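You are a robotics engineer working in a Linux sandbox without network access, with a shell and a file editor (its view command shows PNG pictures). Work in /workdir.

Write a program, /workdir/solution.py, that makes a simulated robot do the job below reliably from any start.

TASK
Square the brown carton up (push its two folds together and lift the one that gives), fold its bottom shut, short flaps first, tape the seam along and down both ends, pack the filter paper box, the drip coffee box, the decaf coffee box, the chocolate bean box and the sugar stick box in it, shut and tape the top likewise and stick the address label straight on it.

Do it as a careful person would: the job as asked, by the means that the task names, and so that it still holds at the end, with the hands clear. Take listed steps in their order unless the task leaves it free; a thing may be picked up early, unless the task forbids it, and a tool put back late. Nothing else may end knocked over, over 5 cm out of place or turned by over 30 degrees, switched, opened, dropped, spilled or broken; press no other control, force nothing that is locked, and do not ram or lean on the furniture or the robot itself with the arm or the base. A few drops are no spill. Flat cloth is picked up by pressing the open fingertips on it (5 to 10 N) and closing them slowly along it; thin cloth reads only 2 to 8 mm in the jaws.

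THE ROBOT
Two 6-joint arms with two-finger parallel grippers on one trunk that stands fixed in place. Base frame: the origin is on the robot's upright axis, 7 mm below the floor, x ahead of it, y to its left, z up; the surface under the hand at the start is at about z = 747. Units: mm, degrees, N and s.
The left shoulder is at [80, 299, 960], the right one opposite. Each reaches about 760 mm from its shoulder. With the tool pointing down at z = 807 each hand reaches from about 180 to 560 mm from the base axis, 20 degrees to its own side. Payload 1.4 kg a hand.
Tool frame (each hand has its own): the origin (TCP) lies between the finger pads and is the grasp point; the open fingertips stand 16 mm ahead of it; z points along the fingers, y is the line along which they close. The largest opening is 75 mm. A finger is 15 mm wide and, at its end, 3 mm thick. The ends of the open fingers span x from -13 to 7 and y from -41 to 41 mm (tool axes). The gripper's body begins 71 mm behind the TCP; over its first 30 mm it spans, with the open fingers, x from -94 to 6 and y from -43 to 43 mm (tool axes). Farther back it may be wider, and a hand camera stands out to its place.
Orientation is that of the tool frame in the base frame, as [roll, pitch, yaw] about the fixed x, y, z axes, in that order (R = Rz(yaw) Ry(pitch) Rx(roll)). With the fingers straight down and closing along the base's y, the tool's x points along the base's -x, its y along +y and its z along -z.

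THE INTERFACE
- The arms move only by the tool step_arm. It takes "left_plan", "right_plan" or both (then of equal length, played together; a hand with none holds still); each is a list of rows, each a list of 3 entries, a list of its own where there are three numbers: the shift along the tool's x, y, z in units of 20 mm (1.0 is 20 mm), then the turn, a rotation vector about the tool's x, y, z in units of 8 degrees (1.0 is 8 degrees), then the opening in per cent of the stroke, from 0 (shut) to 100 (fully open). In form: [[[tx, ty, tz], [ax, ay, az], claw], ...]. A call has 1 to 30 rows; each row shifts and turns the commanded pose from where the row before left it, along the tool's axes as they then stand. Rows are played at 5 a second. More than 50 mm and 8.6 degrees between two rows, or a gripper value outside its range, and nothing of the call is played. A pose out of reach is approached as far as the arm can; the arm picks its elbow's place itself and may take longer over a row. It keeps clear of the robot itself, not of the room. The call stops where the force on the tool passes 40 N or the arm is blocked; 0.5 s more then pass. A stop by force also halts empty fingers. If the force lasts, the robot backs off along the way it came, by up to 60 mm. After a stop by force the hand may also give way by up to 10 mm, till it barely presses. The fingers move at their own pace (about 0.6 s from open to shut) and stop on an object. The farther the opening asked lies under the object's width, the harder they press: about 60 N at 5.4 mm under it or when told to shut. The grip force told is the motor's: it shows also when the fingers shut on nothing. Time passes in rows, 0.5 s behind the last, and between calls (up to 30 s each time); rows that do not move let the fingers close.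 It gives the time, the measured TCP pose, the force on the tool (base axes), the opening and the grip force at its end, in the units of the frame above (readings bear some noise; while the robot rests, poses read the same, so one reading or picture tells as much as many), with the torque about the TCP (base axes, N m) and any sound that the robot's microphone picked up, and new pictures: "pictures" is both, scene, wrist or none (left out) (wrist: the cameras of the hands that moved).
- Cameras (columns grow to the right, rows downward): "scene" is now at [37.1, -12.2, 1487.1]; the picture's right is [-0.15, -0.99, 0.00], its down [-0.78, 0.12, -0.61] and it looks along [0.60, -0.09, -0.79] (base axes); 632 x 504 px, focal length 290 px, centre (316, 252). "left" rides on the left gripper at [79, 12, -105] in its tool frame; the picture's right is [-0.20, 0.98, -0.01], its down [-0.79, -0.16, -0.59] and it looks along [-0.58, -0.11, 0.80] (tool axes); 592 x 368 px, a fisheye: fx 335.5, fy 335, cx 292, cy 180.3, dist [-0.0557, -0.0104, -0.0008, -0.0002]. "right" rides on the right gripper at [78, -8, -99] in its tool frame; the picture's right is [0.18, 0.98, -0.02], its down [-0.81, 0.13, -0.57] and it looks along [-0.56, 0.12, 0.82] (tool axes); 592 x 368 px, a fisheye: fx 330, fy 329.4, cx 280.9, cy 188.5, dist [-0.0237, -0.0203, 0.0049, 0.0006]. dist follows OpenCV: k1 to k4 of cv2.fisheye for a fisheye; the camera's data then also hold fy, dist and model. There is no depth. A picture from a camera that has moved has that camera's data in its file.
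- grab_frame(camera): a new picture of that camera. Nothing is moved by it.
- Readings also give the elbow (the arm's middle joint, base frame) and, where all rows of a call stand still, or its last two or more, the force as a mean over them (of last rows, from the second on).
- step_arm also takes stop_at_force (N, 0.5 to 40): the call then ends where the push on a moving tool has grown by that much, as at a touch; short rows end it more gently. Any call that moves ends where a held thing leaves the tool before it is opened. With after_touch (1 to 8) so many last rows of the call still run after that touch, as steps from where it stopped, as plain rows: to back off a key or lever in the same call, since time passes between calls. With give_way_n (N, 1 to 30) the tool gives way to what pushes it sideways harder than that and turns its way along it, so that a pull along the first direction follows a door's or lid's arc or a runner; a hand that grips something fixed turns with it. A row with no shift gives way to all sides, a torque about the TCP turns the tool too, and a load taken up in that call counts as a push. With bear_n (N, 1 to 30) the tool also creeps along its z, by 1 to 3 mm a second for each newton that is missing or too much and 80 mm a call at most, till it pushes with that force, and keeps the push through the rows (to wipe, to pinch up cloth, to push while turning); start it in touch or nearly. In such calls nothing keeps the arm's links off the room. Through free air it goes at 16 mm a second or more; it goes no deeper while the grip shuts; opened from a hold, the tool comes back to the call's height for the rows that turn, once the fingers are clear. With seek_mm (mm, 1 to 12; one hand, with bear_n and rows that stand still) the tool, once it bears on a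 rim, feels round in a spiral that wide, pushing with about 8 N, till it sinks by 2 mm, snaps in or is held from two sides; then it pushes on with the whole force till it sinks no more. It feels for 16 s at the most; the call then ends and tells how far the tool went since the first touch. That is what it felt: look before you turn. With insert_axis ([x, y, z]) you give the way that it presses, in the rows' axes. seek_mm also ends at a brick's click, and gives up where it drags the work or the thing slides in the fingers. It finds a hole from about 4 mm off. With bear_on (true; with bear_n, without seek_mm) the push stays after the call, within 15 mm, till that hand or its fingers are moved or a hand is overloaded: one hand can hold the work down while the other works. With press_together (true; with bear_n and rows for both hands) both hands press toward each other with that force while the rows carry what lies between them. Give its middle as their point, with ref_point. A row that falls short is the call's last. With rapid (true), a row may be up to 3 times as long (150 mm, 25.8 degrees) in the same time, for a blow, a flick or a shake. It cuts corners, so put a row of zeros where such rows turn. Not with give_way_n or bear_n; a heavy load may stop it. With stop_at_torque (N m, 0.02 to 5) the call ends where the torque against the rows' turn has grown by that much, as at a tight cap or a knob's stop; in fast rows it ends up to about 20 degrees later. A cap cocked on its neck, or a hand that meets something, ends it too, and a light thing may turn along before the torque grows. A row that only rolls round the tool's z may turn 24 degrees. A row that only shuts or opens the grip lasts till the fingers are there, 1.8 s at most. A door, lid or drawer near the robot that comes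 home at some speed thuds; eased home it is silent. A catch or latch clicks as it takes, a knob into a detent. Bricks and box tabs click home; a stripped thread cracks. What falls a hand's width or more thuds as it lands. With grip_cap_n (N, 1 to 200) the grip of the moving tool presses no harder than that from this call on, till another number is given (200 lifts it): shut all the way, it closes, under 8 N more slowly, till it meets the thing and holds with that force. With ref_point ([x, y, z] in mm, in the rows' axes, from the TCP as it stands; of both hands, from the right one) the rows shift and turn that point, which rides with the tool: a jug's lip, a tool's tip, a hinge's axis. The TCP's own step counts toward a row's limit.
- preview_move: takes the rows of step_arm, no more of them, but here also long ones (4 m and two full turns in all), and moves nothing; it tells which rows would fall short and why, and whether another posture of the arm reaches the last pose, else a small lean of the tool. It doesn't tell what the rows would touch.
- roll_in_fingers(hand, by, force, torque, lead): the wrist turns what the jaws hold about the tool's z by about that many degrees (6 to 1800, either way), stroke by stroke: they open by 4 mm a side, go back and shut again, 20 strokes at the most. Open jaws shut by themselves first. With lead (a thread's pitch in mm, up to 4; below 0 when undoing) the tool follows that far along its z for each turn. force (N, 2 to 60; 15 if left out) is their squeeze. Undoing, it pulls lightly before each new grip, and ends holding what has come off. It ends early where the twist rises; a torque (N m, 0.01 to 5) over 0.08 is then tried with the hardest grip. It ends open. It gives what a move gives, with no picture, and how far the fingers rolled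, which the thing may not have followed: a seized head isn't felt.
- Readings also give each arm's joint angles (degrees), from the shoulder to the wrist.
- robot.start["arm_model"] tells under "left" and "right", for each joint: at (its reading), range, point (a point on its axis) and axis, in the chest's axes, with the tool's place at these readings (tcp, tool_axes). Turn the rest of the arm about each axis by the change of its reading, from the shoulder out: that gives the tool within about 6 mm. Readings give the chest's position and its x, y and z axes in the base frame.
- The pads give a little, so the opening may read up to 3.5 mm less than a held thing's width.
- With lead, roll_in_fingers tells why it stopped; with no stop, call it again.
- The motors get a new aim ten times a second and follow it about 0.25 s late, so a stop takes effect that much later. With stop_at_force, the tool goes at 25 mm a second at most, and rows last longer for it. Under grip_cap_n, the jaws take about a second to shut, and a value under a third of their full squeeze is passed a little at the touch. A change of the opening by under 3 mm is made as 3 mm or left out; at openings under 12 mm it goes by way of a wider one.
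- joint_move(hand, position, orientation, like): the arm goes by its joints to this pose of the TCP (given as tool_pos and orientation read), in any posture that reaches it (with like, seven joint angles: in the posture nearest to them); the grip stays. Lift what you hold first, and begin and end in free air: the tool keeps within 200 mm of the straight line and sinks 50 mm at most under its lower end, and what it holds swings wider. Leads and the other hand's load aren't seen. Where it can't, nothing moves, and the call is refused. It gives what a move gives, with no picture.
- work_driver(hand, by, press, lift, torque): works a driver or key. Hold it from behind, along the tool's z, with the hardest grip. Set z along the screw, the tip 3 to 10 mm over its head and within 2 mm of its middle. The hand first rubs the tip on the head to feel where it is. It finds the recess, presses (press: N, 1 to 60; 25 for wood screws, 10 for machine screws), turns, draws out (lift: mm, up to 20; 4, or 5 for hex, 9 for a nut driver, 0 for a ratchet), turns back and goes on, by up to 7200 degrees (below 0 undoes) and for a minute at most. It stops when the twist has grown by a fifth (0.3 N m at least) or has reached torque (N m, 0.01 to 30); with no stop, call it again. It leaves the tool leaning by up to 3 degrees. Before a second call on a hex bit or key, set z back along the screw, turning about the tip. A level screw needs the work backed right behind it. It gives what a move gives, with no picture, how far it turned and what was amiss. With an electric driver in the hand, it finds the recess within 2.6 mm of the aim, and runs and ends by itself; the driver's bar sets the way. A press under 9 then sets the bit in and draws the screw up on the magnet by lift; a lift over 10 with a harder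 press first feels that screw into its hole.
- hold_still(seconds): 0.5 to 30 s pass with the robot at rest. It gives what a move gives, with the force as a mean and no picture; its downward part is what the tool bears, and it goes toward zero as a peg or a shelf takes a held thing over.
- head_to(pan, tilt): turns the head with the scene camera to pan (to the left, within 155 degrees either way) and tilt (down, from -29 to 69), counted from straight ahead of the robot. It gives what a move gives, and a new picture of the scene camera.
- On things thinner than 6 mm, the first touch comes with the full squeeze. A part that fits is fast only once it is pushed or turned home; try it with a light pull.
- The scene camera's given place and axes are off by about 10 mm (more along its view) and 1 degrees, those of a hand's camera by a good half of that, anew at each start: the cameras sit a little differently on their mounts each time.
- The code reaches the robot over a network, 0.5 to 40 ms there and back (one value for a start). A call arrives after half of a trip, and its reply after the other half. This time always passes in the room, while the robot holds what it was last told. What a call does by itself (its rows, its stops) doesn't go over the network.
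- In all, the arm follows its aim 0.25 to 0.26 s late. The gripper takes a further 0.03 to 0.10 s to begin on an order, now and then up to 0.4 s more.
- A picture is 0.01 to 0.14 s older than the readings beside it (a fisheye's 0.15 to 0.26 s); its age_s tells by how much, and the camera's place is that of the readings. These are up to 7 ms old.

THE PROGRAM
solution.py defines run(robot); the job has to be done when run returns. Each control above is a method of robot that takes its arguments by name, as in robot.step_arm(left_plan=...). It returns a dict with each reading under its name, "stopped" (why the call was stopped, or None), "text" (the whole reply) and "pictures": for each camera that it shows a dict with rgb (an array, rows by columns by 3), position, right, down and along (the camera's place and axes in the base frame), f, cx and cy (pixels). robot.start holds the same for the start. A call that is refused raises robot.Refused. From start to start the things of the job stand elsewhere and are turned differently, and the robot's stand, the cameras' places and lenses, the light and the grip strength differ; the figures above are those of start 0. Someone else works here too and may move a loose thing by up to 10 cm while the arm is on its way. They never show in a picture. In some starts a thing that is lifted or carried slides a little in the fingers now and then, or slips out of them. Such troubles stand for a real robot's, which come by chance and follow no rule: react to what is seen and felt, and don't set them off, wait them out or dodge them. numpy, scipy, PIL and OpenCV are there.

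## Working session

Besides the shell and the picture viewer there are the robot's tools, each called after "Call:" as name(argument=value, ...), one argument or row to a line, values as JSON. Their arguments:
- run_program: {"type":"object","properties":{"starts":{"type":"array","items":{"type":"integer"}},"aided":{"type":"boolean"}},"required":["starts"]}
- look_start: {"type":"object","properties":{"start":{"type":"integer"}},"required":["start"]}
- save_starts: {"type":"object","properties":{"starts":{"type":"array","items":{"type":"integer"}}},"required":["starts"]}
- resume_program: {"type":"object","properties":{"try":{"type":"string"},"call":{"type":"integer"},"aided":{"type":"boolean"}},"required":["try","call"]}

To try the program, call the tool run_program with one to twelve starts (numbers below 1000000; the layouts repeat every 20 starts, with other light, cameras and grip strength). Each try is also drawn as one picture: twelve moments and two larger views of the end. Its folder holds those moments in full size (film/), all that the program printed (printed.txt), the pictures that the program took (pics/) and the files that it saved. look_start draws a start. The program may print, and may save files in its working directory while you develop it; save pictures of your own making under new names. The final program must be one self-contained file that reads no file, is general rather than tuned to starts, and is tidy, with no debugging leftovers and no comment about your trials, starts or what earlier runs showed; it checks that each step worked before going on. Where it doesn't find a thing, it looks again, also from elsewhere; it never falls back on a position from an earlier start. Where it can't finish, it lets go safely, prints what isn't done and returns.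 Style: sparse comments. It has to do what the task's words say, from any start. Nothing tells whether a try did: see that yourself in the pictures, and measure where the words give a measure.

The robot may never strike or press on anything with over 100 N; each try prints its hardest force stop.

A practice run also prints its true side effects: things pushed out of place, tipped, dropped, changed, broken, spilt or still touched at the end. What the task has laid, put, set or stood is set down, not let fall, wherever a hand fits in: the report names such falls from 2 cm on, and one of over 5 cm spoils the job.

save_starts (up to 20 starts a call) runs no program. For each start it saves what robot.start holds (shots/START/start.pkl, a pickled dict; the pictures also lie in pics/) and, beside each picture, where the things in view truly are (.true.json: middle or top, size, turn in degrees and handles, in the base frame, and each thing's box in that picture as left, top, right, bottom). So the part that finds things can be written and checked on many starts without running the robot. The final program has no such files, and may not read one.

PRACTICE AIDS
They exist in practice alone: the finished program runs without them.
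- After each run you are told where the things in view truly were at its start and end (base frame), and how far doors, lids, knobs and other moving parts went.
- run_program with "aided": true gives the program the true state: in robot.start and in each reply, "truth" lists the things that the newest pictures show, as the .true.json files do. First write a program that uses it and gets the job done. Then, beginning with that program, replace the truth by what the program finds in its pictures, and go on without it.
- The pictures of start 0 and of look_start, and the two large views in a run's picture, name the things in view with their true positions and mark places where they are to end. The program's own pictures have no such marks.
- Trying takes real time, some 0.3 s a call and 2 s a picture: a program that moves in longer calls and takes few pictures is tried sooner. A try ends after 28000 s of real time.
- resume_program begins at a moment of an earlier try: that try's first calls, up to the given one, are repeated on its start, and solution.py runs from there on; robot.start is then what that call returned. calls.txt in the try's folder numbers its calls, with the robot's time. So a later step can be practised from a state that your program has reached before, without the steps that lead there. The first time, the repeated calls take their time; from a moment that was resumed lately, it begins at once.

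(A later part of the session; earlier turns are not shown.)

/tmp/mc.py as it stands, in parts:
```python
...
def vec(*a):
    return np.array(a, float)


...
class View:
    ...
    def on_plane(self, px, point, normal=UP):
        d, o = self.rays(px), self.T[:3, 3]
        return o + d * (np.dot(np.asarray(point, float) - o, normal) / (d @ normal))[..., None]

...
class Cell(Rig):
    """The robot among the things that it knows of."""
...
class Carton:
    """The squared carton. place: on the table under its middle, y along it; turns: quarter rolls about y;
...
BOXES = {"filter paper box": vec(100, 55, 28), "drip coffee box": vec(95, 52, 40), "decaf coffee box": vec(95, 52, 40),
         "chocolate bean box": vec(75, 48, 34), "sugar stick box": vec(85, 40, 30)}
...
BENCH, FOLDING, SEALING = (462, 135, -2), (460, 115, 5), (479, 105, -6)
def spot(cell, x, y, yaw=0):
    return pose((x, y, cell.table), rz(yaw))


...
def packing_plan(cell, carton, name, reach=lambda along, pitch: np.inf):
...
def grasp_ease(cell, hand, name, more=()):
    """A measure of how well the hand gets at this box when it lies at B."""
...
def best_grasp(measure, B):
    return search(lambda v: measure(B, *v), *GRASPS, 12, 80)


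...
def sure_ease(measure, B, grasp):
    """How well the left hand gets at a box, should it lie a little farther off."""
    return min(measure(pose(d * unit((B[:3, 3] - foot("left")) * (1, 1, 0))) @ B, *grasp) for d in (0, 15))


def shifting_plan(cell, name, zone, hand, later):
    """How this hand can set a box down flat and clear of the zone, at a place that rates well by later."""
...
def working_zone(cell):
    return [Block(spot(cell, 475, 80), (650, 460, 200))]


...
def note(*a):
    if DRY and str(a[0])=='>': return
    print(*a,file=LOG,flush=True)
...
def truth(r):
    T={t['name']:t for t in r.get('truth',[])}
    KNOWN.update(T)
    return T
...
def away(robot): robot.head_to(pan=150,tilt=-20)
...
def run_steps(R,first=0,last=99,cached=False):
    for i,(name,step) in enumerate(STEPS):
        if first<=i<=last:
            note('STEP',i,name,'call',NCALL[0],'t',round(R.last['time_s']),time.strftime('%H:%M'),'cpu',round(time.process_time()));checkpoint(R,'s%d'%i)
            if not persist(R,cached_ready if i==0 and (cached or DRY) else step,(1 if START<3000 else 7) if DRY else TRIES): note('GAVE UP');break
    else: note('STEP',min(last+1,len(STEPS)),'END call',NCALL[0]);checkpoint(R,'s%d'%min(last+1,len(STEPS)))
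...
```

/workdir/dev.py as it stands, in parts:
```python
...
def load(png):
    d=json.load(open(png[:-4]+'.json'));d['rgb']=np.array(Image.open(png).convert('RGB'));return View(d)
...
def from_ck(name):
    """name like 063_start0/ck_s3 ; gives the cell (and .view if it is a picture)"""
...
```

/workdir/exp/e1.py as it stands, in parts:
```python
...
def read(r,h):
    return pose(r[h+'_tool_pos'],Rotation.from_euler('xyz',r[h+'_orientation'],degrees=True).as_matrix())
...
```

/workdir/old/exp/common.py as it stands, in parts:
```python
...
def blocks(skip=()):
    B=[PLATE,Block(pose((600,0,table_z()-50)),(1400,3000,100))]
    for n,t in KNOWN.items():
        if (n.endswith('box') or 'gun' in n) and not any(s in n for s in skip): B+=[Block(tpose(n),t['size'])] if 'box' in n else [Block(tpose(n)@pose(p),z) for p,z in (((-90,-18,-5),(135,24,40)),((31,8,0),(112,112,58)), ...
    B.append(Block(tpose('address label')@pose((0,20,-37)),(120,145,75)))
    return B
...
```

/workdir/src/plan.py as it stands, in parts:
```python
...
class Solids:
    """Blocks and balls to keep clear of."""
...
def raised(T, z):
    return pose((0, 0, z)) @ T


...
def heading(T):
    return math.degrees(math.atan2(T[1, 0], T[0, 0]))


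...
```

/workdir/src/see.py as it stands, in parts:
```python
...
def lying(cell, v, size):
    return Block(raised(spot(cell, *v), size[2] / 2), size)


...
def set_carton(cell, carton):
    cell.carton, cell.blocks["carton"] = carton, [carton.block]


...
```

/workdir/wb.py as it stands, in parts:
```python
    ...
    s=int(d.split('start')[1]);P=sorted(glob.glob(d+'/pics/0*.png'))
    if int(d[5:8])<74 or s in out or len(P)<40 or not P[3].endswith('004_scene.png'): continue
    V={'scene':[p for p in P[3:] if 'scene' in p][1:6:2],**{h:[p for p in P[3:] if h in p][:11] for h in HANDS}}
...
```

```bash
cd /workdir && cat src/boxes.py
```

```text
# Across, along and above the table, in the carton: one at its left end, two side by side at its right, two on top.
SLOTS = dict(zip(BOXES, ((0, 53, 7), (-15, -55, 7), (17, -55, 7), (0, 45, 35), (14, -50, 47))))
# Where each had best wait on the table, so that there is room for all.
WAITING = dict(zip(BOXES, ((355, 340), (485, 340), (475, 445), (345, 440), (600, 380))))
SQUEEZE = dict(zip(BOXES, (11, 20, 20, 20, 20)))
WEIGHTS = dict(zip(BOXES, (0.5, 2, 2, 1.5, 1.2)))


def box_grip(size, along, pitch, flip=0):
    return pose((0, 0, 0), rz(180 * (flip > 0))) @ pose((along, 0, max(21 - size[2] / 2, size[2] / 2 - 13)), ry(-pitch) @ DOWN)


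def packed_block(carton, name):
    x, y, z = SLOTS[name]
    return Block(carton.place @ pose((-48 if name == "drip coffee box" else x, y, z + BOXES[name][2] / 2), rz(90)), BOXES[name])


def way_in(carton, name, roll, side_mid, shift, lean_mid, lean_top):
    """Poses of a box from above the carton down to its slot."""
    (x, y, z), size = SLOTS[name], BOXES[name]
    z += size[2] / 2 + size[1] / 2 * abs(math.sin(math.radians(roll)))
    top = HIGH + FLAP + 28 + size[2] / 2
    marks, keys = (z + 15, (z + top) / 2, top), np.transpose([(x, y, roll), (side_mid, y + shift, lean_mid), (0, y + shift, lean_top)])
    steps = [[np.interp(h, marks, key) for key in keys] + [h] for h in np.r_[np.linspace(top, z + 15, 7), z]]
    return [carton.place @ pose((x, y, h), ry(-lean) @ rz(-90)) for x, y, lean, h in steps]


def packing_plan(cell, carton, name, reach=lambda along, pitch: np.inf):
    size, balls = BOXES[name], hand_balls(BOXES[name][1] + 4)
    packed = [packed_block(carton, n) for n in list(BOXES)[:list(BOXES).index(name)]]
    solids, shaft = Solids(carton.shaft() + packed + cell.blocks["table"]), Solids(carton.shaft())
    corners = Block(np.eye(4), size).balls(200)

    def score(v):
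        value, grip = reach(*v[:2]), box_grip(size, *v[:2])
        for B, slack, mouth in zip(way_in(carton, name, *v[2:])[::-1], (6, 6, 4, 2, 0, 0, 0, 0), (9, 9, 6, 3, 0, -3, -3, 0)):
            if value > -40:
                value = min(value, ease("left", B @ grip, balls, solids) + slack, shaft.room(moved(B, corners)) + mouth)
        return value - abs(v[2]) / 8 - abs(v[0]) * WEIGHTS[name] / 30

    x, end = SLOTS[name][0], size[0] / 2 - 11
    seeds = [(along, pitch, 0, x / 2, -SLOTS[name][1] / 7, 0, 10) for along, pitch in ((10, 42), (-25, 15), (end, -6))]
    value, v = search(score, (-end, -25, -16, -30, -15, -15, -15), (end, 48, 16, 30, 15, 15, 30), 14, 100, seeds)
    return value, v[:2], way_in(carton, name, *v[2:])


def canted(B, size, roll):
    """A box tipped on one long edge, as it is held when the hand leans to the side."""
    return B @ pose((0, 0, (np.abs(rx(roll)[2]) @ size - size[2]) / 2), rx(roll))


def grasp_ease(cell, hand, name, more=()):
    """A measure of how well the hand gets at this box when it lies at B."""
    size, solids = cell.blocks[name][0].size, Solids(cell.solids(name, "table").blocks + list(more))
    balls = hand_balls(size[1] + 18)

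    def measure(B, along, pitch, flip, roll=0):
        T = canted(B, size, roll) @ box_grip(size, along, pitch, flip)
        value = ease(hand, T, balls, solids)
        return (value if value < -100 else min(value, ease(hand, raised(T, 50), balls, solids))) - abs(roll) / 4

    return measure


GRASPS = (-26, -25, -1, -12), (26, 48, 1, 12)


def best_grasp(measure, B):
    return search(lambda v: measure(B, *v), *GRASPS, 12, 80)


def take_box(cell, hand, name, along, pitch, flip, roll=0):
    B, size = cell.blocks[name][0].T, cell.blocks[name][0].size
    grip = box_grip(size, along, pitch, flip)
    cell.travel(hand, raised(canted(B, size, roll) @ grip, 50), size[1] + 20)
    cell.settle(hand)
    seen = confirm_box(cell, hand, name)
    T = cell.taken_at = raised(within_reach(hand, [raised(canted(A, size, roll) @ grip, 50) for A in (seen, B)]), -50)
    cell.move({hand: [raised(T, 40), raised(T, 2)]}, speed=50)
    cell.dry_width = size[1]
    cell.grip(hand, 0, grip_cap_n=SQUEEZE[name])
    if abs(cell.opening(hand) - size[1]) > 5:
        cell.doubted = B
        let_go(cell, hand, size[1] + 20)
        raise Trouble("the %s hand missed the %s" % (hand, name))
    del cell.blocks[name]
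    cell.hold(hand, name, Block(inv(grip), size).balls(), WEIGHTS[name], inv(grip)[:3, 3])
    cell.go(hand, raised(T, 50), speed=60)
    bstate(cell, name, cell.at(hand) @ inv(grip), hand)


def let_go(cell, hand, width, way=UP):
    cell.hold(hand)
    cell.grip(hand, width)
    clear = pose(35 * way) @ cell.aim(hand)
    cell.move({hand: [clear, raised(clear, 50 - 35 * way[2])]}, speed=80, grip_cap_n=200)


def put_back(cell, hand):
    cell.travel(hand, raised(cell.taken_at, 50), speed=150)
    cell.go(hand, cell.taken_at, speed=40, dwell=1)
    let_go(cell, hand, cell.opening(hand) + 18)


def sure_ease(measure, B, grasp):
    """How well the left hand gets at a box, should it lie a little farther off."""
    return min(measure(pose(d * unit((B[:3, 3] - foot("left")) * (1, 1, 0))) @ B, *grasp) for d in (0, 15))


def shifting_plan(cell, name, zone, hand, later):
    """How this hand can set a box down flat and clear of the zone, at a place that rates well by later."""
    B, size = cell.blocks[name][0].T, cell.blocks[name][0].size
    measure, others, toppled = grasp_ease(cell, hand, name), cell.solids(name, "table"), size[2] > BOXES[name][2]

    def place(v):
        return raised(spot(cell, *v[-3:]), size[2] / 2)

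    def laid(v):
        return canted(place(v), size, v[5] + toppled * math.copysign(54, v[5]))

    def fit(v):
        outline = Block(place(v), size + (0, toppled * size[2], 0)).balls(25)
        room = min(12, others.room(outline) - 12, zone.room(outline) + 8, (cell.inland(outline).min() - 5) / 2)
        return min(room, later(place(v))) if room > -15 else room - 200

    def room(v):
        value = min(measure(B, *v[:4]) + 6, fit(v))
        if value < -90:
            return value
        above = Solids(cell.blocks["table"]).room(moved(laid(v) @ box_grip(size, *v[:2], v[4]), hand_balls(size[1] + 18)))
        return min(value, measure(laid(v), *v[:2], v[4]) - abs(v[5]) / 4, above + 20)

    def astray(v):
        return np.linalg.norm(np.subtract(v[-3:-1], WAITING[name])) ** 0.5 / 2

    value, first = best_grasp(measure, B)
    if value < -3:
        return value, None
    spots = [WAITING[name], *itertools.product(range(240, 640, 50), range(140, 640, 50))]
    spots = [(*at, yaw) for at in spots for yaw in range(-100, 101, 25)]
    seeds = [np.r_[first, flip, 0, s] for s in sorted(spots, key=lambda s: astray(s) - fit(s))[:60] for flip in (-1, 1)]
    v = search(lambda v: room(v) - astray(v), GRASPS[0] + (-1, -8, 200, 100, -130), GRASPS[1] + (1, 8, 660, 640, 130), 10, 0, seeds)[1]
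    return room(v), (hand, v[:4], laid(v), box_grip(size, *v[:2], v[4]), v[-3:])


def shift_box(cell, name, zone):
    """Sets a box where the left hand can take it as packing needs, or else at least better than now."""
    carton, zone, box = Carton(spot(cell, *BENCH), 3), Solids(zone), cell.blocks[name][0]
    measure, size = grasp_ease(cell, "left", name, [carton.block]), box.size
    may_stay = zone.room(box.balls(25)) > -8 and size[2] == BOXES[name][2]
    for i, grasp in enumerate((packing_plan(cell, carton, name)[1], (0, 12), (-15, 40))):
        if i and may_stay and max(measure(box.T, *grasp, flip) for flip in (-1, 1)) > 3:
            return False
        plans = [shifting_plan(cell, name, zone, hand, lambda B: sure_ease(measure, B, (*grasp, 0))) for hand in HANDS]
        value, plan = max(plans, key=lambda p: p[0])
        if value >= 3:
            break
    else:
        return False
    hand, grasp, laid, grip, place = plan
    note('shift', name, hand, i, round(value), grasp.round(), place.round())
    take_box(cell, hand, name, *grasp)
    cell.travel(hand, raised(laid @ grip, 50), speed=150)
    cell.go(hand, laid @ grip, speed=25, dwell=1, stop_at_force=20)
    let_go(cell, hand, size[1] + 18, laid[:3, 2])
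    cell.blocks[name] = [lying(cell, place, BOXES[name])]
    bstate(cell, name, cell.blocks[name][0].T)
    return True


def pushed(block, point, normal, length):
    """Where a box slides to when a smooth finger pushes square onto its side at this point."""
    B, spread = block.T, np.sum(block.size[:2] ** 2) / 4.5
    finger, step = apply(B, point), -length / 8 * B[:3, :3] @ normal
    for i in range(8):
        n = B[:3, :3] @ normal
        lever = np.cross(finger + i * step - B[:3, 3], n)[2]
        turn = step @ n / (spread + lever ** 2)
        B = pose(B[:3, 3] + turn * spread * n, rz(math.degrees(turn * lever)) @ B[:3, :3])
        yield B


def fetch_box(cell, name):
    """Hooks a box that is out of reach, or hemmed in, and draws it to a better place."""
    block, fist = cell.blocks[name][0], hand_balls(0)
    outline, own = Block(np.eye(4), block.size).balls(25), Solids([block])
    solids, others = cell.solids(name), cell.solids(name, "table")
    tight, bearing = min(10, others.room(moved(block.T, outline)) - 2), math.degrees(math.atan2(*(block.T[:3, 3] - foot("left"))[1::-1]))

    def worth(B):
        way = B[:2, 3] - foot("left")[:2]
        far, reach = np.linalg.norm(way), min(545 + 140 * abs(unit(way) @ B[:2, 0]), 665)
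        return -max(far - reach, 260 - far, 0) - max(far - 640, 0) - max(far - 520, 0) / 4 + 2 * min(others.room(moved(B, outline)) - 25, 0)

    def stroke(v):
        face, R = rz(90 * int(v[0])), rz(bearing) @ slant(*v[2:])
        point = face @ (np.abs(face.T @ block.size) * (0.5, 0.6 * (v[0] % 1 - 0.5), 0.5))
        touch = tip(apply(block.T, point) - 12 * R[:, 2] / R[2, 2], R)
        return [pose(s * block.T[:3, :3] @ face[:, 0]) @ touch for s in (24, 4 - v[1])], list(pushed(block, point, face[:, 0], v[1]))

    def score(v):
        (first, last), places = stroke(v)
        clear = min([0, own.room(moved(first, fist)) - 4]
                    + [ease("left", raised(T, z), fist, solids) - 2 for T in (first, last) for z in (0, 30)])
        if clear < -90:
            return 10 * clear
        clear = min([clear, cell.inland(moved(places[-1], outline)).min() - 10] + [others.room(moved(B, outline)) - tight for B in places])
        return 10 * clear + worth(places[-1]) - v[1] / 10 - v[3] / 20 - max(gap(block.T, places[-1])[1] - 25, 0)

    def best_on(face):
        seeds = itertools.product((face + 0.1, face + 0.5, face + 0.9), [40], (-15, 0, 15), (20, 45, 58), (-110, 100))
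        return search(score, (face, 5, -50, 5, -125), (face + 0.999, 60, 50, 66, 125), samples=50, seeds=seeds)

    value, v = max(map(best_on, range(4)), key=lambda found: found[0])
    (first, last), places = stroke(v)
    note('fetch', name, round(worth(block.T)), round(value), v.round(1), places[-1][:2, 3].round(), round(heading(places[-1])))
    if value < worth(block.T) + 3:
        return False
    cell.travel("left", raised(first, 30), 0)
    cell.settle("left")
    confirm_box(cell, "left", name)
    back = blend(last, first, 12 / (20 + v[1]))
    cell.move({"left": [first, Goal(last, push=WEIGHTS[name] * unit(last[:3, 3] - first[:3, 3]) / 2), back, raised(back, 35)]}, speed=40)
    cell.blocks[name] = [Block(places[-1], block.size)]
    bstate(cell, name, places[-1])
    return True


def in_the_way(cell, name, zone):
    return Solids(zone).room(cell.blocks[name][0].balls(25)) < -8


def make_way(cell, name):
    """Moves another box off the handiest part of the table."""
    zone = [Block(spot(cell, 400, 345), (280, 160, 200))]
    return any(shift_box(cell, n, zone) for n in reversed(BOXES) if n not in (name, *cell.packed) and in_the_way(cell, n, zone))


def clear_boxes(cell, zone, urgent=None):
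    """Moves the boxes out of the zone, and those that the standing carton would put out of reach."""
    standing = [Carton(spot(cell, *BENCH), 3).block]

    def awkward(name):
        return best_grasp(grasp_ease(cell, "left", name, standing), cell.blocks[name][0].T)[0] < 3

    for _ in range(16):
        see_boxes(cell)
        waiting = sorted((n for n in BOXES if in_the_way(cell, n, zone) or awkward(n)), key=lambda n: cell.blocks[n][0].T[0, 3])
        stuck = [n for n in waiting if not urgent or in_the_way(cell, n, urgent)]
        if not any(shift_box(cell, n, zone) for n in waiting) and not any(fetch_box(cell, n) for n in stuck):
            break
    note('left', [(n[:5], in_the_way(cell, n, zone)) for n in waiting])


def backstop(cell, y, beside):
    """The right fist against the carton's near wall, clear of the left hand at these poses, and the pose before it."""
    fist, solids, body = hand_balls(0), cell.solids("carton"), Solids([cell.carton.block])

    def poses(v):
        return [cell.carton.place @ tip((-WIDE / 2 - off, y, 60), slant(*v)) for off in (3, 28)]

    def score(v):
        apart = [cell.apart({"left": Goal(L), "right": Goal(poses(v)[0])}) for L in beside]
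        return min(10 * body.room(moved(poses(v)[0], fist[8:])), *apart, *(ease("right", T, fist, solids) for T in poses(v)))

    return poses(search(score, (10, 40, -180), (70, 85, 180), 25, 60)[1])


def shove_box(cell, name):
    """Pushes a packed box against the near wall, to make room beside it, while the other hand keeps the carton from sliding."""
    carton, (x, y, z), size = cell.carton, SLOTS[name], BOXES[name]
    fist, solids = hand_balls(0), Solids(carton.shaft())
    first, last = x + size[1] / 2 + 16, size[1] + BOARD + 3 - WIDE / 2

    def way(v):
        marks = (first, z + size[2] + 14, 3), (first, z + 18, 3), (last, z + 14, -v[1]), (last + 12, z + size[2] + 14, -v[1] / 2)
        return [carton.place @ tip((a, y + v[2], h), ry(-lean) @ rz(-90) @ ry(-v[0]) @ DOWN) for a, h, lean in marks]

    def score(v):
        return min([12] + [ease("left", T, fist, solids) for T in way(v)]) - abs(v[2]) / 2 - abs(v[1] - 10) / 4

    over, down, home, back = way(search(score, (0, 0, -5), (50, 14, 15), 11.5, 60)[1])
    stop, before = backstop(cell, y, (over, home))
    cell.travel("right", before, 0)
    cell.go("right", stop, speed=40)
    cell.move({"left": [over, down]}, speed=40)
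    show(cell, 'down'); bstate(cell, name, carton.place)
    across = carton.place[:3, 0]
    for force in (2.5, 4, 5.5):
        cell.move({"left": Goal(home, push=-force * across), "right": Goal(stop, push=(force - 1) * across)}, speed=40, dwell=2)
        show(cell, 'shoved'); bstate(cell, name, carton.place)
        if across @ (cell.at("left") - home - cell.at("right") + stop)[:3, 3] < 4:
            break
    cell.move({"left": [home, back], "right": stop}, speed=40)
    cell.go("right", before, speed=60)
    cell.rest("right")


def pack_box(cell, name):
    best = packing_plan(cell, cell.carton, name)[0]
    for attempt in range(6):
        see_boxes(cell)
        if name in cell.packed:
            return
        B, measure = cell.blocks[name][0].T, grasp_ease(cell, "left", name)
        value, grasp, way = packing_plan(cell, cell.carton, name, lambda *g: 2 + max(measure(B, *g, flip) for flip in (-1, 1)))
        note('pack', name, round(best), grasp, round(value))
        ready = cell.blocks[name][0].size[2] == BOXES[name][2] and value > min(best - 2.5, 7) - attempt / 2
        if ready or attempt == 5 or not (shift_box(cell, name, []) or fetch_box(cell, name) or make_way(cell, name)):
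            break
    if value < -8:
        raise Trouble("the %s does not lie so that it can be packed" % name)
    take_box(cell, "left", name, *grasp, max((-1, 1), key=lambda flip: measure(B, *grasp, flip)))
    way = [B @ box_grip(BOXES[name], *grasp) for B in way]
    cell.travel("left", way[0], speed=150)
    cell.settle("left")
    confirm_carton(cell)
    cell.move({"left": way[1:]}, speed=50, dwell=1)
    show(cell, 'in', 'left')
    if cell.at("left")[2, 3] > way[-1][2, 3] + 12:
        cell.move({"left": way[-2::-1]}, speed=70)
        raise Trouble("the %s does not go down into its place" % name)
    cell.hold("left")
    cell.packed.append(name)
    cell.grip("left", BOXES[name][1] + 8)
    if name == "drip coffee box":
        cell.move({"left": way[-2:-5:-1]}, speed=70)
        cell.grip("left", 0, grip_cap_n=200)
        bstate(cell, name, cell.carton.place)
        shove_box(cell, name)
        way = way[:-2]
    cell.move({"left": way[-2::-1]}, speed=70, grip_cap_n=200)
    bstate(cell, name, cell.carton.place)
```

```bash
cd /workdir; ls runs/098_start845 | head; ls runs/098_start845/pics | wc -l; cat vw.py; cat exp/full.py; sed -n 90,140p exp/common.py; cat mk.sh
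```

```text
calls.txt
film
film.png
pics
printed.txt
solution.py
524
# vw.py run_startS n1 n2 ... [z=zoom] [c=x,y,z] [s=w,h] [cols=] : checkpoint views with known blocks drawn
exec(open('/workdir/dev.py').read())
run=sys.argv[1];kw=dict(a.split('=') for a in sys.argv[2:] if '=' in a);ns=[int(a) for a in sys.argv[2:] if '=' not in a]
L=sorted(int(f.split('_v')[1][:-4]) for f in glob.glob(f'/workdir/runs/{run}/ck_v*.pkl'))
if not ns: print(*['%d%s'%(n,{'scene':''}.get(k:=from_ck(f'{run}/ck_v{n}').view.camera,k[0])) for n in L if n>=int(kw.get('from',0))])
ims=[]
for n in ns:
    n=min(L,key=lambda m:abs(m-n));c=from_ck(f'{run}/ck_v{n}');v=c.view;W=np.array(eval(kw.get('s','400,300')))
    z=float(kw.get('z',1.6)) if v.camera=='scene' else W[0]/592
    P=v.project(vec(*eval(kw.get('c','470,150,800')))) if v.camera=='scene' else vec(296,184)
    if v.camera!='scene': z=-z
    A=np.array([[z,0,W[0]/2-z*P[0]],[0,z,W[1]/2-z*P[1]]])
    im=cv2.warpAffine((255*(v.rgb/255.)**0.75).astype(np.uint8),A,tuple(W),flags=cv2.INTER_CUBIC)
    if kw.get('draw','1')=='1':
        parts=[b.corners() for k,g in c.blocks.items() if k not in('trunk','table','carton') for b in g]+(c.carton.parts()[:1] if c.carton else [b.corners() for b in c.blocks.get('carton',[])])
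        for p in parts:
            if apply(inv(v.T),p)[:,2].min()>20: cv2.polylines(im,[cv2.convexHull((v.project(p)*z+A[:,2]).round().astype(np.int32))],True,(0,255,0))
    cv2.putText(im,str(n),(3,12),0,.4,(255,255,0));ims.append(im)
if ims: tile(ims,int(kw.get('cols',3)))
def run(robot):
    R=Cell(robot);truth(robot.start)
    try: run_steps(R)
    except Exception: note('CRASH',traceback.format_exc()[-900:])
    away(robot)
    if DRY and START>=2000:
        dz=DICE.uniform(727,756)-R.table;R.table+=dz;note('table',round(R.table))
        for k in ('flat','gun_home','label'): setattr(R,k,raised(getattr(R,k),dz))
        for k,g in R.blocks.items():
            for b in g*(k!='trunk'): b.T=raised(b.T,dz)
if DRY:
    Rig.at=lambda s,h:s.aim(h)
    Rig.joints=lambda s,h:s.arms[h].q
    Rig.opening=lambda s,h:s.arms[h].width or (getattr(s,'dry_width',22) if s.holding[h] in BOXES or sys._getframe(1).f_code.co_name in('take_box','grip_gun') else 22 if s.holding[h] else 3)
    if 'KEEP' not in os.environ:
        Rig.look=lambda *a,**k:None
        find_gun_in=lambda c,v,*a:c.gun_home
        find_label_in=lambda c,v,*a:c.label
        find_flat_in=lambda c,v:c.flat
        DICE=np.random.default_rng(START);J=float(START>=2000)
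        def find_carton_in(c,v,*a):
            if not hasattr(c.carton,'seen'):
                c.carton.place=c.carton.place@pose((*J*DICE.uniform(-6,6,2),0),rz(J*DICE.uniform(-3.5,3.5)));c.carton.seen=1
            return c.carton
        find_box_in=lambda c,v,n:(c.blocks[n][0],1-(START>=3000 and DICE.random()<.05))
        def find_box_closely(c,v,n,g): close_look(c,n,g.T[:3,3]);return g
        def scatter(c,n,size,at,r,turn):
            for _ in range(200):
                b=lying(c,(*(at[:2,3]+DICE.uniform(*r)*rz(DICE.uniform(0,360))[:2,0]),heading(at)+DICE.uniform(-turn,turn)),size)
                if c.solids(n,'table').room(b.balls(15))>1 and c.inland(b.balls()).min()>10 and np.linalg.norm(b.T[:2,3]-(80,299))<690: c.blocks[n]=[b];note('  scatter',n[:5],b.T[:2,3].round(),round(heading(b.T)),size);return True
        EVENTS=[0]
        def confirm_box(c,h,n):
            b=c.blocks[n][0]
            if START>=3000 and EVENTS[0]<3 and DICE.random()<0.15 and scatter(c,n,b.size,b.T,(40,100),20): EVENTS[0]+=1;raise Trouble('moved')
            return b.T
        def bstate(c,n,F,h='left'):
            if START>=3000 and EVENTS[0]<4 and c.holding[h]==n and DICE.random()<0.15 and scatter(c,n,BOXES[n][[0,2,1] if DICE.random()<.3 else [0,1,2]],F,(0,120),60):
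                EVENTS[0]+=1;c.hold(h);raise Trouble('slipped')
        def find_fallen_gun_in(c,v,*a):
            G=c.blocks['gun'][0].T@pose((90,18,5))
            return G if abs(G[2,2])<.5 else spot(c,*G[:2,3],heading(G))@GUN_RESTS[int(G[2,2]<0)]
        find_gun_in=find_fallen_gun_in
        find_handle_in=lambda c,v,G:G
        seam_is_taped=lambda c:True
        fit_label=lambda c,e,p,s:e@pose(p+J*vec(*DICE.uniform(-4,4,2),0),rz(J*DICE.uniform(-6,6)))@pose(-p)
        see_held_gun=lambda R,h:R.at(h)@inv(pose(GUN_GRIPS[h][:3,3])@nudge(J*DICE.uniform(-1,1,6)*(9,4,3,3,2,4))@pose(-GUN_GRIPS[h][:3,3])@GUN_GRIPS[h])
else:
    _look=Rig.look
    def look(R,*a,**k):
        v=_look(R,*a,**k)
        if R.white: checkpoint(R,'v%d'%NCALL[0],view=v,png=cv2.imencode('.png',v.rgb)[1])
        return v
    Rig.look=look
    _see_carton=see_carton
    def see_carton(R,*a):
        P0=R.carton.place;c=_see_carton(R,*a);D=inv(P0)@c.place;s=''
#!/bin/bash
cd /workdir; cat $(for f in $(cat src/ORDER); do echo src/$f.py; done) exp/common.py exp/$1.py > solution.py; python3 lint.py solution.py; python3 dry.py $2 | tail -3; date +%H:%M
```

```bash
cd /workdir && ls runs/098_start845/pics | grep png | sed 's/_scene.png//; s/_left.png/l/; s/_right.png/r/' | tr '\n' ' '; cat pv.py; sed -n 140,175p exp/common.py
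```

```text
000l 000r 000 003 004 005 006 007 008 010l 013l 015l 017l 020l 022l 025l 027l 029l 032l 034l 038r 041r 043r 045r 048r 050r 053r 055r 057r 060r 062r 065 066 067 068 069 070 075l 079 080 081 082 083 089l 1003l 1006 1007 1008 1009 1010 1011 1012 1013 1015l 1019l 102 108l 119 125l 136 140 148 149 155l 159 165l 176 182l 186 191l 202 203 204 205 207l 210 212l 220l 224 226l 229 230 231 232 234l 237 239l 245 265 268 271 283 286 289 300 303 314 315 318 330 334 362 365 377 378 380r 392l 393 403r 404 409 470r 471 481l 482 492 493 496l 509r 510 518l 519 531 534 546 547 549r 561l 562 571r 572 577 625r 626 636l 637 652 653 655r 664l 665 675r 676 681 733r 734 742l 743 756 757 758 761 774 777 789 790 791 792 793 794 795 797l 801l 808l 812 813 814 815 816 817 818 820l 824l 828 829 830 831 832 833 834 835 837l 841l 845l 857 858 859 860 861 862 863 865l 869l 875l 885 886 887 888 889 890 891 893l 897l 901l 911 912 913 914 915 916 917 919l 923l 926 927 928 929 930 931 932 933 935l 939l 942 943 944 945 946 947 948 949 951l 955l 958 959 960 961 962 963 964 965 967l 971l 974 975 976 977 978 979 980 981 983l 987l 990 991 992 993 994 995 996 997 999l import sys,glob
from PIL import Image,ImageDraw
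d='runs/'+sys.argv[1];N=sys.argv[2:];W,H=444,276;n=3
im=Image.new('RGB',(W*min(n,len(N)),H*((len(N)+n-1)//n)))
for i,k in enumerate(N):
    f=glob.glob(f'{d}/pics/{k}_*.png' if k[0]!='f' else f'{d}/film/{k[1:]}_*.png')[0];a=Image.open(f).convert('RGB')
    if 'scene' in f: a=a.crop((110,170,406,354))
    a=a.resize((W,H),Image.LANCZOS);ImageDraw.Draw(a).text((3,3),f.split('/')[-1],fill='yellow');im.paste(a,(W*(i%n),H*(i//n)))
im.save('v/a.png')
        P0=R.carton.place;c=_see_carton(R,*a);D=inv(P0)@c.place;s=''
        if 'brown carton' in KNOWN:
            t=KNOWN['brown carton'];yaw=wrap(t['yaw']+90,180)
            p=np.array(t['centre'])-rz(yaw)@ry(90*c.turns+90)@vec(77,3,0);s='err %s %d tilt %g'%((c.place[:2,3]-p[:2]).round(),round(heading(c.place)-yaw),t['tilt'])
        note('carton@%d'%NCALL[0],c.turns,c.place[:2,3].round(),round(heading(c.place)),'off',D[:2,3].round(),round(heading(D)),'shear',round(c.shear),c.flaps[c.turns//2].round(),s)
        return c
def run_steps(R,first=0,last=99,cached=False):
    for i,(name,step) in enumerate(STEPS):
        if first<=i<=last:
            note('STEP',i,name,'call',NCALL[0],'t',round(R.last['time_s']),time.strftime('%H:%M'),'cpu',round(time.process_time()));checkpoint(R,'s%d'%i)
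            if not persist(R,cached_ready if i==0 and (cached or DRY) else step,(1 if START<3000 else 7) if DRY else TRIES): note('GAVE UP');break
    else: note('STEP',min(last+1,len(STEPS)),'END call',NCALL[0]);checkpoint(R,'s%d'%min(last+1,len(STEPS)))
TRIES=5
def vnote(*a):
    if 'KEEP' in os.environ: note(*a)
```

```bash
cd /workdir && python3 pv.py 098_start845 202 229 377 493 546 577 652 681 756 761 777 789
```

```text
(no output)
```

View /workdir/v/a.png

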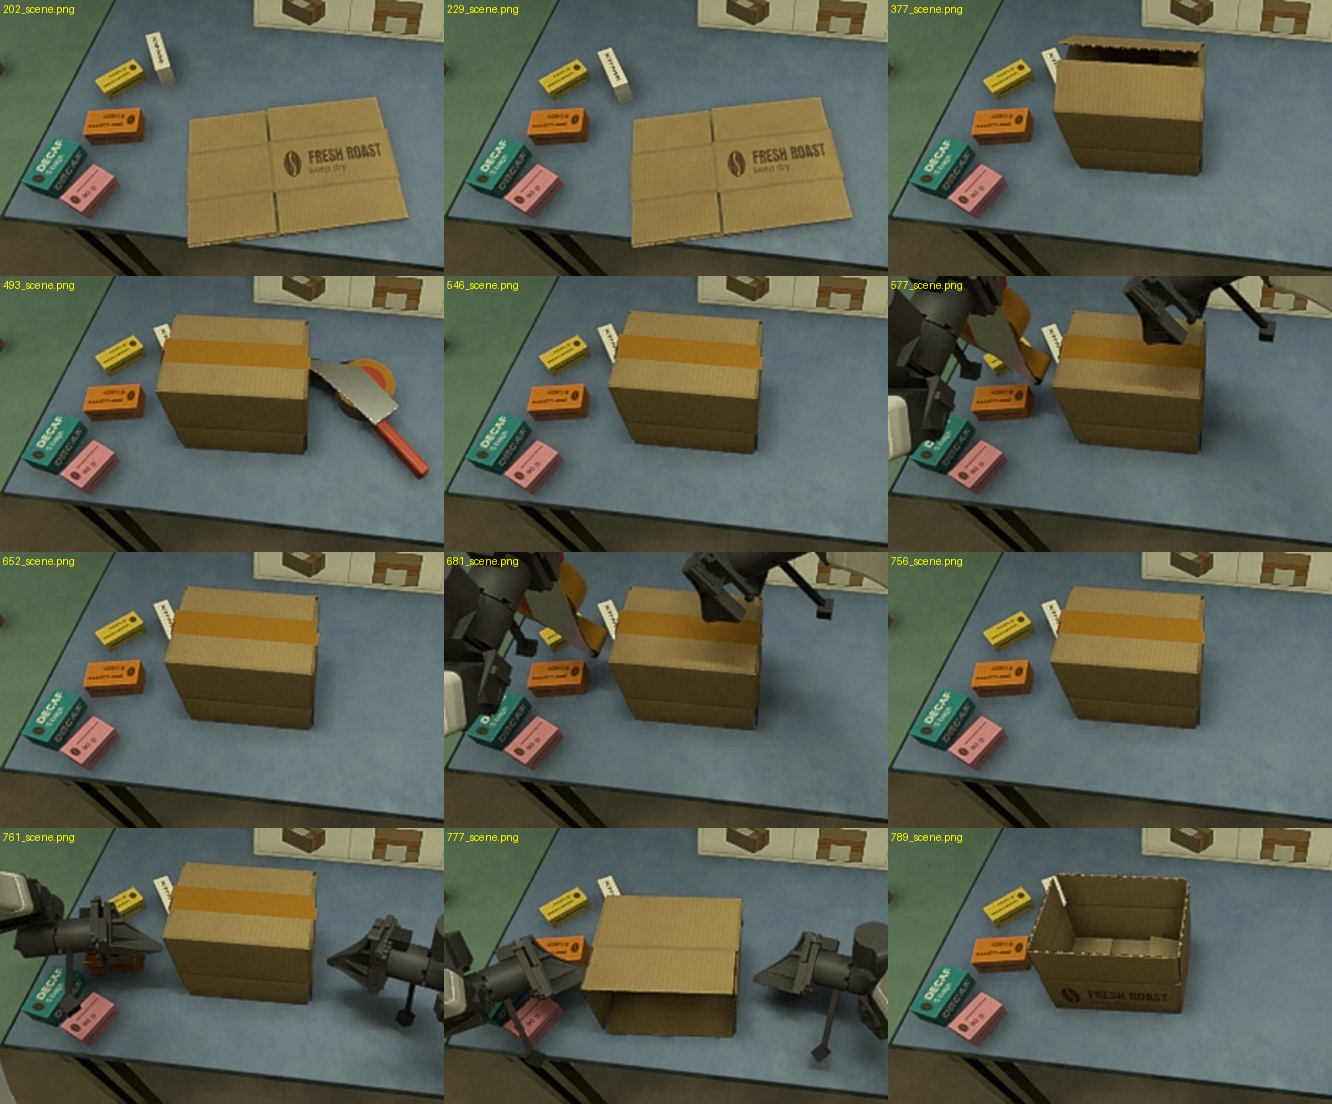

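```bash
cd /workdir && cat > /tmp/t845.py <<'EOF'
exec(open('/workdir/dev.py').read())
import time
c=from_ck('097_start825/ck_s2')
dz=747-c.table;print(c.table,dz)
c.table+=dz
for k,g in c.blocks.items():
    for b in g*(k!='trunk'): b.T=raised(b.T,dz)
for n in BOXES: print(n,c.blocks[n][0].T[:3,3].round(),round(heading(c.blocks[n][0].T)))
F='filter paper box'
c.blocks[F]=[lying(c,(620,248,43),BOXES[F][[0,2,1]])]
for n,p in (('sugar stick box',(606,374,131)),('decaf coffee box',(405,454,-5))): c.blocks[n]=[lying(c,p,BOXES[n])]
v=load('runs/098_start845/pics/229_scene.png')
def at(px,py,z): return v.on_plane(vec(110+(px-444)/1.5,170+py/1.5),(0,0,747+z))[:2]
print(at(557,122,40),at(535,188,34))
c.blocks['drip coffee box']=[lying(c,(*at(557,122,40),-90),BOXES['drip coffee box'])]
c.blocks['chocolate bean box']=[lying(c,(*at(535,188,34),-20),BOXES['chocolate bean box'])]
def trial(zone):
    carton, zone, box = Carton(spot(c, *BENCH), 3), Solids(zone), c.blocks[F][0]
    measure = grasp_ease(c, "left", F, [carton.block])
    print('grasp now',best_grasp(grasp_ease(c,'left',F),box.T))
    for i, grasp in enumerate((packing_plan(c, carton, F)[1], (0, 12), (-15, 40))):
        val,p=shifting_plan(c, F, zone, 'left', lambda B: sure_ease(measure, B, (*grasp, 0)))
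        print(i,grasp,round(val,1),p and (p[1],p[4]))
trial(working_zone(c))
trial([])
set_carton(c,Carton(spot(c, *BENCH), 3))
trial([])
EOF
python3 /tmp/t845.py; sed -n '/^class Cell/,$p' src/plan.py
```

```text
744.4562092507379 2.5437907492621434
filter paper box [365. 546. 761.] -7
drip coffee box [435. 421. 767.] 42
decaf coffee box [515. 492. 767.] -53
chocolate bean box [348. 453. 764.] 83
sugar stick box [593. 394. 762.] 24
[501.7 358.7] [371.3 366.9]
grasp now (np.float64(51.63939837302473), array([ -2.6,  33.1,  -0.5, -10.8]))
0 [39.  -8.6] 7.9 (array([-5.5, 38.4, -0.3, -7.3]), array([354.2, 545.1,   0.7]))
1 (0, 12) 12 (array([-2.1, 22.2, -0.6, -5.7]), array([524.6, 498.8,  27.6]))
2 (-15, 40) 12 (array([-19.3,  18.7,  -0.6,  -9.3]), array([533.5, 519. ,  -4.4]))
grasp now (np.float64(51.63939837302473), array([ -2.6,  33.1,  -0.5, -10.8]))
0 [39.  -8.6] 7.9 (array([-5.5, 38.4, -0.3, -7.3]), array([354.2, 545.1,   0.7]))
1 (0, 12) 12 (array([-2.1, 22.2, -0.6, -5.7]), array([524.6, 498.8,  27.6]))
2 (-15, 40) 12 (array([-19.3,  18.7,  -0.6,  -9.3]), array([533.5, 519. ,  -4.4]))
grasp now (np.float64(-25.2090803282646), array([26. , 26. , -0.5, -2.8]))
0 [39.  -8.6] -25.2 None
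1 (0, 12) -25.2 None
2 (-15, 40) -25.2 None
class Cell(Rig):
    """The robot among the things that it knows of."""

    def __init__(self, robot):
        super().__init__(robot)
        self.table, self.edges = None, None
        self.blocks = {"trunk": TRUNK}
        self.held = {h: NOTHING for h in HANDS}
        self.holding, self.span = {h: None for h in HANDS}, {}
        self.flat = self.carton = self.card_light = self.gun_home = self.label = None
        self.gun_grip = self.label_grip = self.taken_at = self.doubted = self.lost_over_carton = None
        self.packed, self.creased, self.taped = [], [False, False], [False, False]
        self.retrying = self.loosened = self.label_laid = self.gun_out = False

    def solids(self, *skip, beside=None):
        blocks = [b for name, group in self.blocks.items() if name not in skip for b in group]
        if beside is None:
            return Solids(blocks)
        h = other(beside)
        balls = arm_balls(h, solve_arm(h, self.at(h))[0], self.tool_balls(h), whole=True)
        told = moved(FOOTING[beside], self.told_balls(h, Goal(self.aim(h), push=self.arms[h].push[:3])))
        return Solids(blocks, np.vstack([balls + (0, 0, 0, 8), told + (0, 0, 0, 15)]))

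    def told_balls(self, hand, goal):
        """Where the robot's own guard against collisions takes the arm to be."""
        return moved(inv(FOOTING[hand]), arm_balls(hand, self.arms[hand].strained(goal), PALM, whole=True))

    def apart(self, stage, balls=PALM):
        """The room between the two arms at these goals."""
        left, right = (arm_balls(h, solve_arm(h, stage[h].T)[0], balls, whole=True) for h in HANDS)
        told = [self.told_balls(h, stage[h]) for h in HANDS]
        return min(1.5 * Solids([], left).room(right), Solids([], told[0]).room(told[1]) - 25)

    def inland(self, points):
        """How far these points lie inside the table's edges."""
        return -(points[..., :2] @ self.edges[:, :2].T + self.edges[:, 2]).max(-1)

    def tool_balls(self, hand, width=0):
        return np.vstack([hand_balls(max(self.opening(hand), width)), self.held[hand]])

    def hold(self, hand, name=None, balls=NOTHING, weight=0.0, middle=(0, 0, 0)):
        self.holding[hand], self.held[hand], self.arms[hand].load = name, balls, (weight, np.array(middle, float))
        self.span[hand] = self.opening(hand)

    def way(self, hand, T, width=0):
        self.arms[hand].motor_angles(T)
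        return route(hand, solve_arm(hand, self.aim(hand))[0], solve_arm(hand, T)[0], self.tool_balls(hand, width),
                     self.solids(beside=hand))

    def travel(self, hand, T, width=None, speed=200, **kw):
        way = self.way(hand, T, width or 0)
        if not way:
            raise Trouble("the %s arm finds no free way" % hand)
        return self.move({hand: [Goal(chain(hand, q)[-1], width) for q in way]}, joints=True, speed=speed, **kw)

    def back_off(self, hand):
        self.go(hand, within_reach(hand, [self.aim(hand) @ pose((0, 0, -60)), self.aim(hand)]), speed=60)

    def rest(self, *hands):
        """Parks the empty hands; one that is hemmed in lets the other go first."""
        homes = [(h, chain(h, vec(*PARK))[-1]) for h in hands or HANDS if not self.holding[h]]
        homes = [(h, T) for h, T in homes if gap(T, self.aim(h))[0] > 15]
        if len(homes) == 2 and not self.way(*homes[0]):
            homes.reverse()
        for h, T in homes:
            try:
                self.travel(h, T)
            except Trouble:
                self.back_off(h)
                raise
            self.resync(h)
```

```bash
cd /workdir && python3 pv.py 098_start845 176 186 191 207 212 220 226 234 239; sed -n '/^def find_box_in/,/^def see_carton/p' src/see.py | head -150; sed -n 176,245p runs/098_start845/calls.txt | awk '{printf "%s:%s:%s ", $1,$2,substr($4,1,4)}'
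```

```text
def find_box_in(cell, view, name):
    """The box, and how much of it fits for certain."""
    white, known = name == "filter paper box", cell.blocks.get(name, [])
    others = ["gun", "feeder", "sheet"] + [n for n in BOXES if white and n != name] + ["carton"] * (cell.carton is not None)
    taken = view.cover([b.corners() for n in others for b in cell.blocks.get(n, []) if ahead(view, b)], 1) & ~bare(view)
    mask = coloured(view, name) & ~taken & ~hidden(cell, view)
    mask = opened(cv2.morphologyEx(mask.astype(np.uint8), cv2.MORPH_CLOSE, np.ones((3, 3), np.uint8)), 3)
    fits = [(0, None, 0)]
    for outline, middle in patches(cell, view, mask, 25, (35, 190)):
        patch = filled(view, [cv2.convexHull(outline)])
        lit = np.percentile(view.light[patch], 80)
        if lit < (1.3 if white else 0.6):
            continue
        top = filled(view, [cv2.convexHull(np.argwhere(patch & (view.light > 0.75 * lit))[:, ::-1].astype(np.int32))])
        covered = taken | hidden(cell, view, vec(*middle[:2], cell.table + 20), [name]) & ~opened(bare(view), 3).astype(bool)
        for block in known:
            expected = view.cover([block.corners()])
            shown = expected & ~grown(covered, 1)
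            if shown.sum() < 0.85 * expected.sum() and np.sum(shown & patch) > 0.72 * np.sum(shown | patch):
                return block, 1.0
        for size in BOXES[name][WAYS_UP]:
            v, quality, weight = match([(view, weighed(top, covered), lambda v: [lying(cell, v, size).corners()[1::2]]),
                                        (view, 0.5 * weighed(patch, covered | (view.light < 0.55 * lit)),
                                         lambda v: [lying(cell, v, size).corners()])], middle, (25, 25, 90), 30)
            fitted = view.cover([lying(cell, v, size).corners()], 1)
            quality, unseen = quality * np.mean(fitted[patch]), np.mean(covered[fitted | patch])
            vnote('  ', size, round(quality, 2), round(weight / (top.sum() + 0.5 * patch.sum()), 2), round(unseen, 2))
            if quality > 0.4:
                doubt = (size[2] > BOXES[name][2]) * (0.05 + 0.4 * unseen) + 0.3 * (1 - quality)
                fits.append((weight / (top.sum() + 0.5 * patch.sum()) - doubt, lying(cell, v, size), quality - unseen / 2))
    return max(fits, key=lambda fit: fit[0])[1:]


def lying(cell, v, size):
    return Block(raised(spot(cell, *v), size[2] / 2), size)


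def fit_carton(cell, view, guess, reach):
    """The carton near its guessed place, with the lean of its walls and of its open flaps."""
    end = int(guess.turns > 1)
    loose = 0.01 + 25 * (guess.turns % 2) * (guess.flaps[end] < 45)

    def posed(v):
        carton = Carton(spot(cell, *v[:3]), guess.turns, guess.flaps, v[3])
        carton.flaps[end] = v[4:6]
        return carton

    def shrunk(v):
        carton = posed(v)
        return [p + v[6] / 100 * (carton.body[:3, 3] - p) for p in carton.parts()]

    start = (*guess.place[:2, 3], heading(guess.place), 0, *guess.flaps[end], 1)
    span = (reach, reach, 8 + reach / 4, 0.01 + 25 * (guess.flaps[0, 0] < 45), *loose, 3)
    weights = carton_weights(cell, view, guess.body[:3, 3] - 40 * UP)
    v, quality, _ = match([(view, weights, shrunk)], start, span, 2 * reach)
    outline = view.cover(posed(v).parts(), 2)
    spill = np.sum((weights == 1) & grown(outline, 12) & ~outline) / max(np.sum((weights != 0) & outline), 1)
    shading = np.mean((view.cover(posed(v).lid()) == (view.light > 0.75 * cell.card_light))[outline & (weights > 0)])
    vnote('  fit', guess.turns, v.round(), round(quality, 2), round(spill, 2), round(shading, 2))
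    return quality - 2 * spill, shading, posed(np.r_[v[:4], np.where(guess.flaps[end] < 45, np.minimum(v[4:6], 30), guess.flaps[end])])


def find_carton_in(cell, view, rolls=(0,)):
    """Its outline is much the same however it is rolled; the lit top tells these apart."""
    known, fits = cell.carton, []
    for n in rolls:
        for reach in (25, 130) * (0 <= known.turns + n <= 3):
            quality, shading, carton = fit_carton(cell, view, known.at(known.place, n), reach)
            if quality > 0.6:
                fits.append((quality + shading - 0.15 * abs(n), carton))
            if quality > 0.82:
                break
    return max(fits, key=lambda fit: fit[0], default=(0, None))[1]


def glances(cell):
    """Pictures to search in: as things stand, with the hands out of the way, then from elsewhere."""
    yield cell.look()
    cell.rest()
    for gaze in ((0, 56), (25, 48), (-25, 48)):
        yield cell.look(gaze=gaze)
    if cell.carton and not cell.holding["left"]:
        yield close_look(cell, None, apply(cell.carton.place, (WIDE / 2 + 50, LONG / 2 + 20, 20)))
    for hand in HANDS:
        if not cell.holding[hand]:
            for T in (chain(hand, vec(*q))[-1] for q in (SURVEY[4], SURVEY[-1])):
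                if ease(hand, T, hand_balls(STROKE), cell.solids(beside=hand)) > 15:
                    cell.travel(hand, T, STROKE, dwell=2)
                    yield cell.look(hand)
            cell.rest(hand)


def look_for(cell, name, finder, *args):
    for view in glances(cell):
        found = finder(cell, view, *args)
        if found is not None:
            return found
    raise Trouble("the %s is nowhere to be seen" % name)


def alike(expected, found, within=12):
    return found is not None and gap(expected, found)[0] < within and abs(wrap(heading(found) - heading(expected), 180)) < within


def confirm(cell, name, place, seen_there):
    """The arms may hinder a last look, so a place that a clear look has since borne out is not doubted again."""
    if not seen_there and not alike(place, cell.doubted, 4):
        cell.doubted = place
        raise Trouble("the %s is not where it was" % name)


def set_carton(cell, carton):
    cell.carton, cell.blocks["carton"] = carton, [carton.block]


def see_carton(cell, rolls=(0,)):
176:390.7:grab 177:390.9:grab 178:391.2:grab 179:396.9:step 180:397.0:grab 181:400.3:step 182:401.1:join 183:401.8:grab 184:407.5:step 185:407.5:grab 186:410.9:step 187:411.6:join 188:428.1:step 189:428.8:step 190:429.8:step 191:430.6:step 192:430.6:grab 193:435.3:step 194:438.9:step 195:439.6:join 196:439.6:grab 197:444.9:step 198:444.9:grab 199:447.9:step 200:448.6:join 201:461.3:grab 202:461.5:grab 203:461.6:grab 204:462.0:grab 205:467.3:step 206:467.4:grab 207:470.3:step 208:471.1:join 209:471.9:grab 210:477.2:step 211:477.2:grab 212:480.1:step 213:480.9:join 214:499.1:step 215:502.2:step 216:502.3:grab 217:503.4:step 218:504.1:step 219:504.9:step 220:507.0:step 221:509.8:step 222:511.5:step 223:514.1:step 224:518.2:step 225:519.5:step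 226:521.3:step 227:523.8:step 228:524.6:join 229:529.5:step 230:534.5:step 231:539.2:step 232:543.4:step 233:547.5:step 234:548.3:join 235:548.3:grab 236:551.2:step 237:553.3:step 238:553.3:grab 239:559.9:step 240:564.1:step 241:564.1:grab 242:565.7:step 243:566.5:step 244:568.4:step 245:572.4:step 
```

View /workdir/v/a.png

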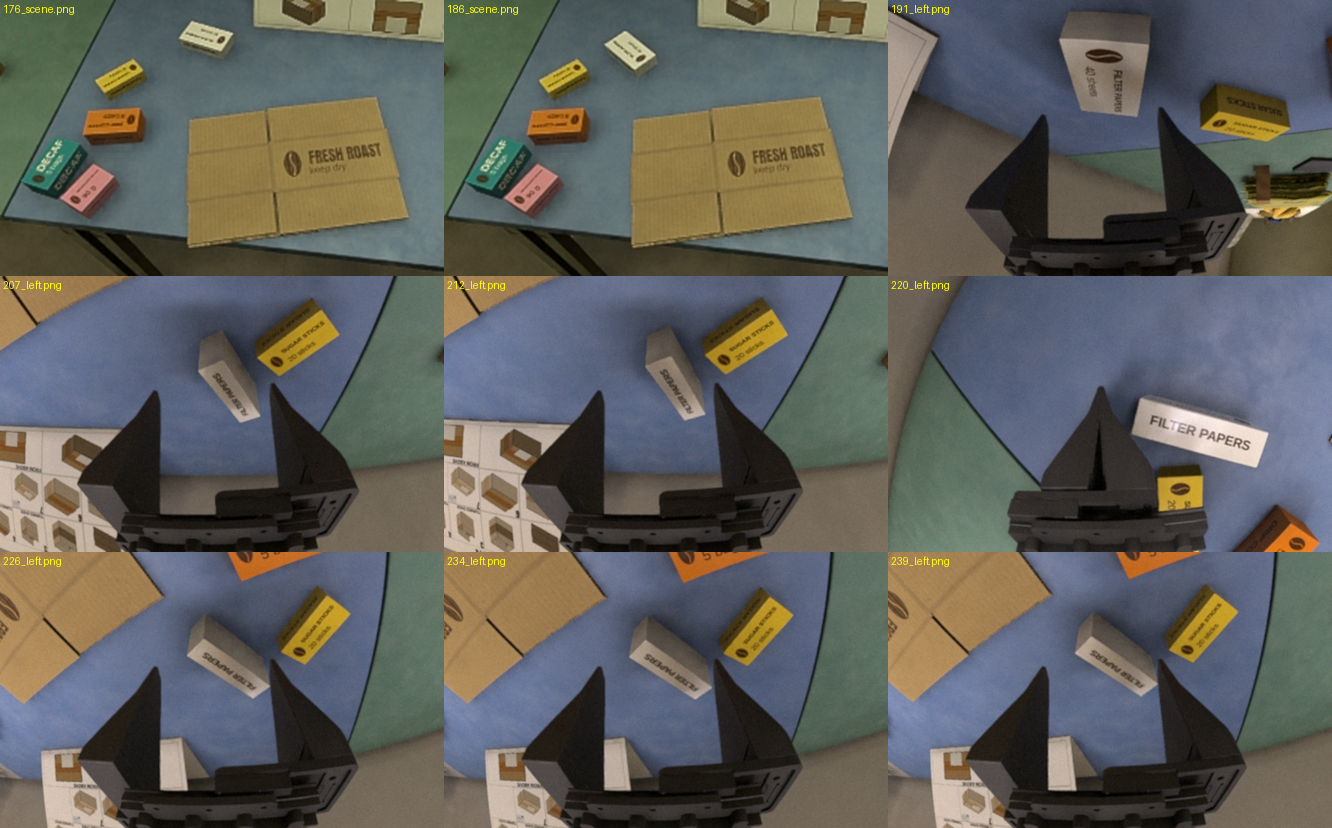

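```bash
cd /workdir && sed -n '/^def find_table/,/^def find_sheet/p' src/see.py; cat > exp/first.py <<'EOF'
def run(robot):
    R=Cell(robot);truth(robot.start)
    try: run_steps(R,0,1)
    except Exception: note('CRASH',traceback.format_exc()[-900:])
    away(robot)
EOF
./mk.sh first 5 | tail -2
```

```text
def find_table(cell, view, points):
    over = points[(np.abs(points[:, :2] - (430, 50)) < (280, 380)).all(1) & (np.abs(points[:, 2] - 755) < 50), 2]
    cell.table = max(over, key=lambda z: np.sum(np.abs(over - z) < 2)) - 13
    cell.blocks["table"] = [Block(pose((600, 0, cell.table - 50)), (1400, 3000, 100))]
    outlines = blobs(opened(bare(view) & ~hidden(cell, view), 3), 1500)
    if not outlines:
        raise Trouble("the table is not in sight")
    cell.edges = ConvexHull(on_table(cell, view, np.vstack(outlines))[:, :2]).equations


def find_sheet(cell, view):
dry ok
00:56
```

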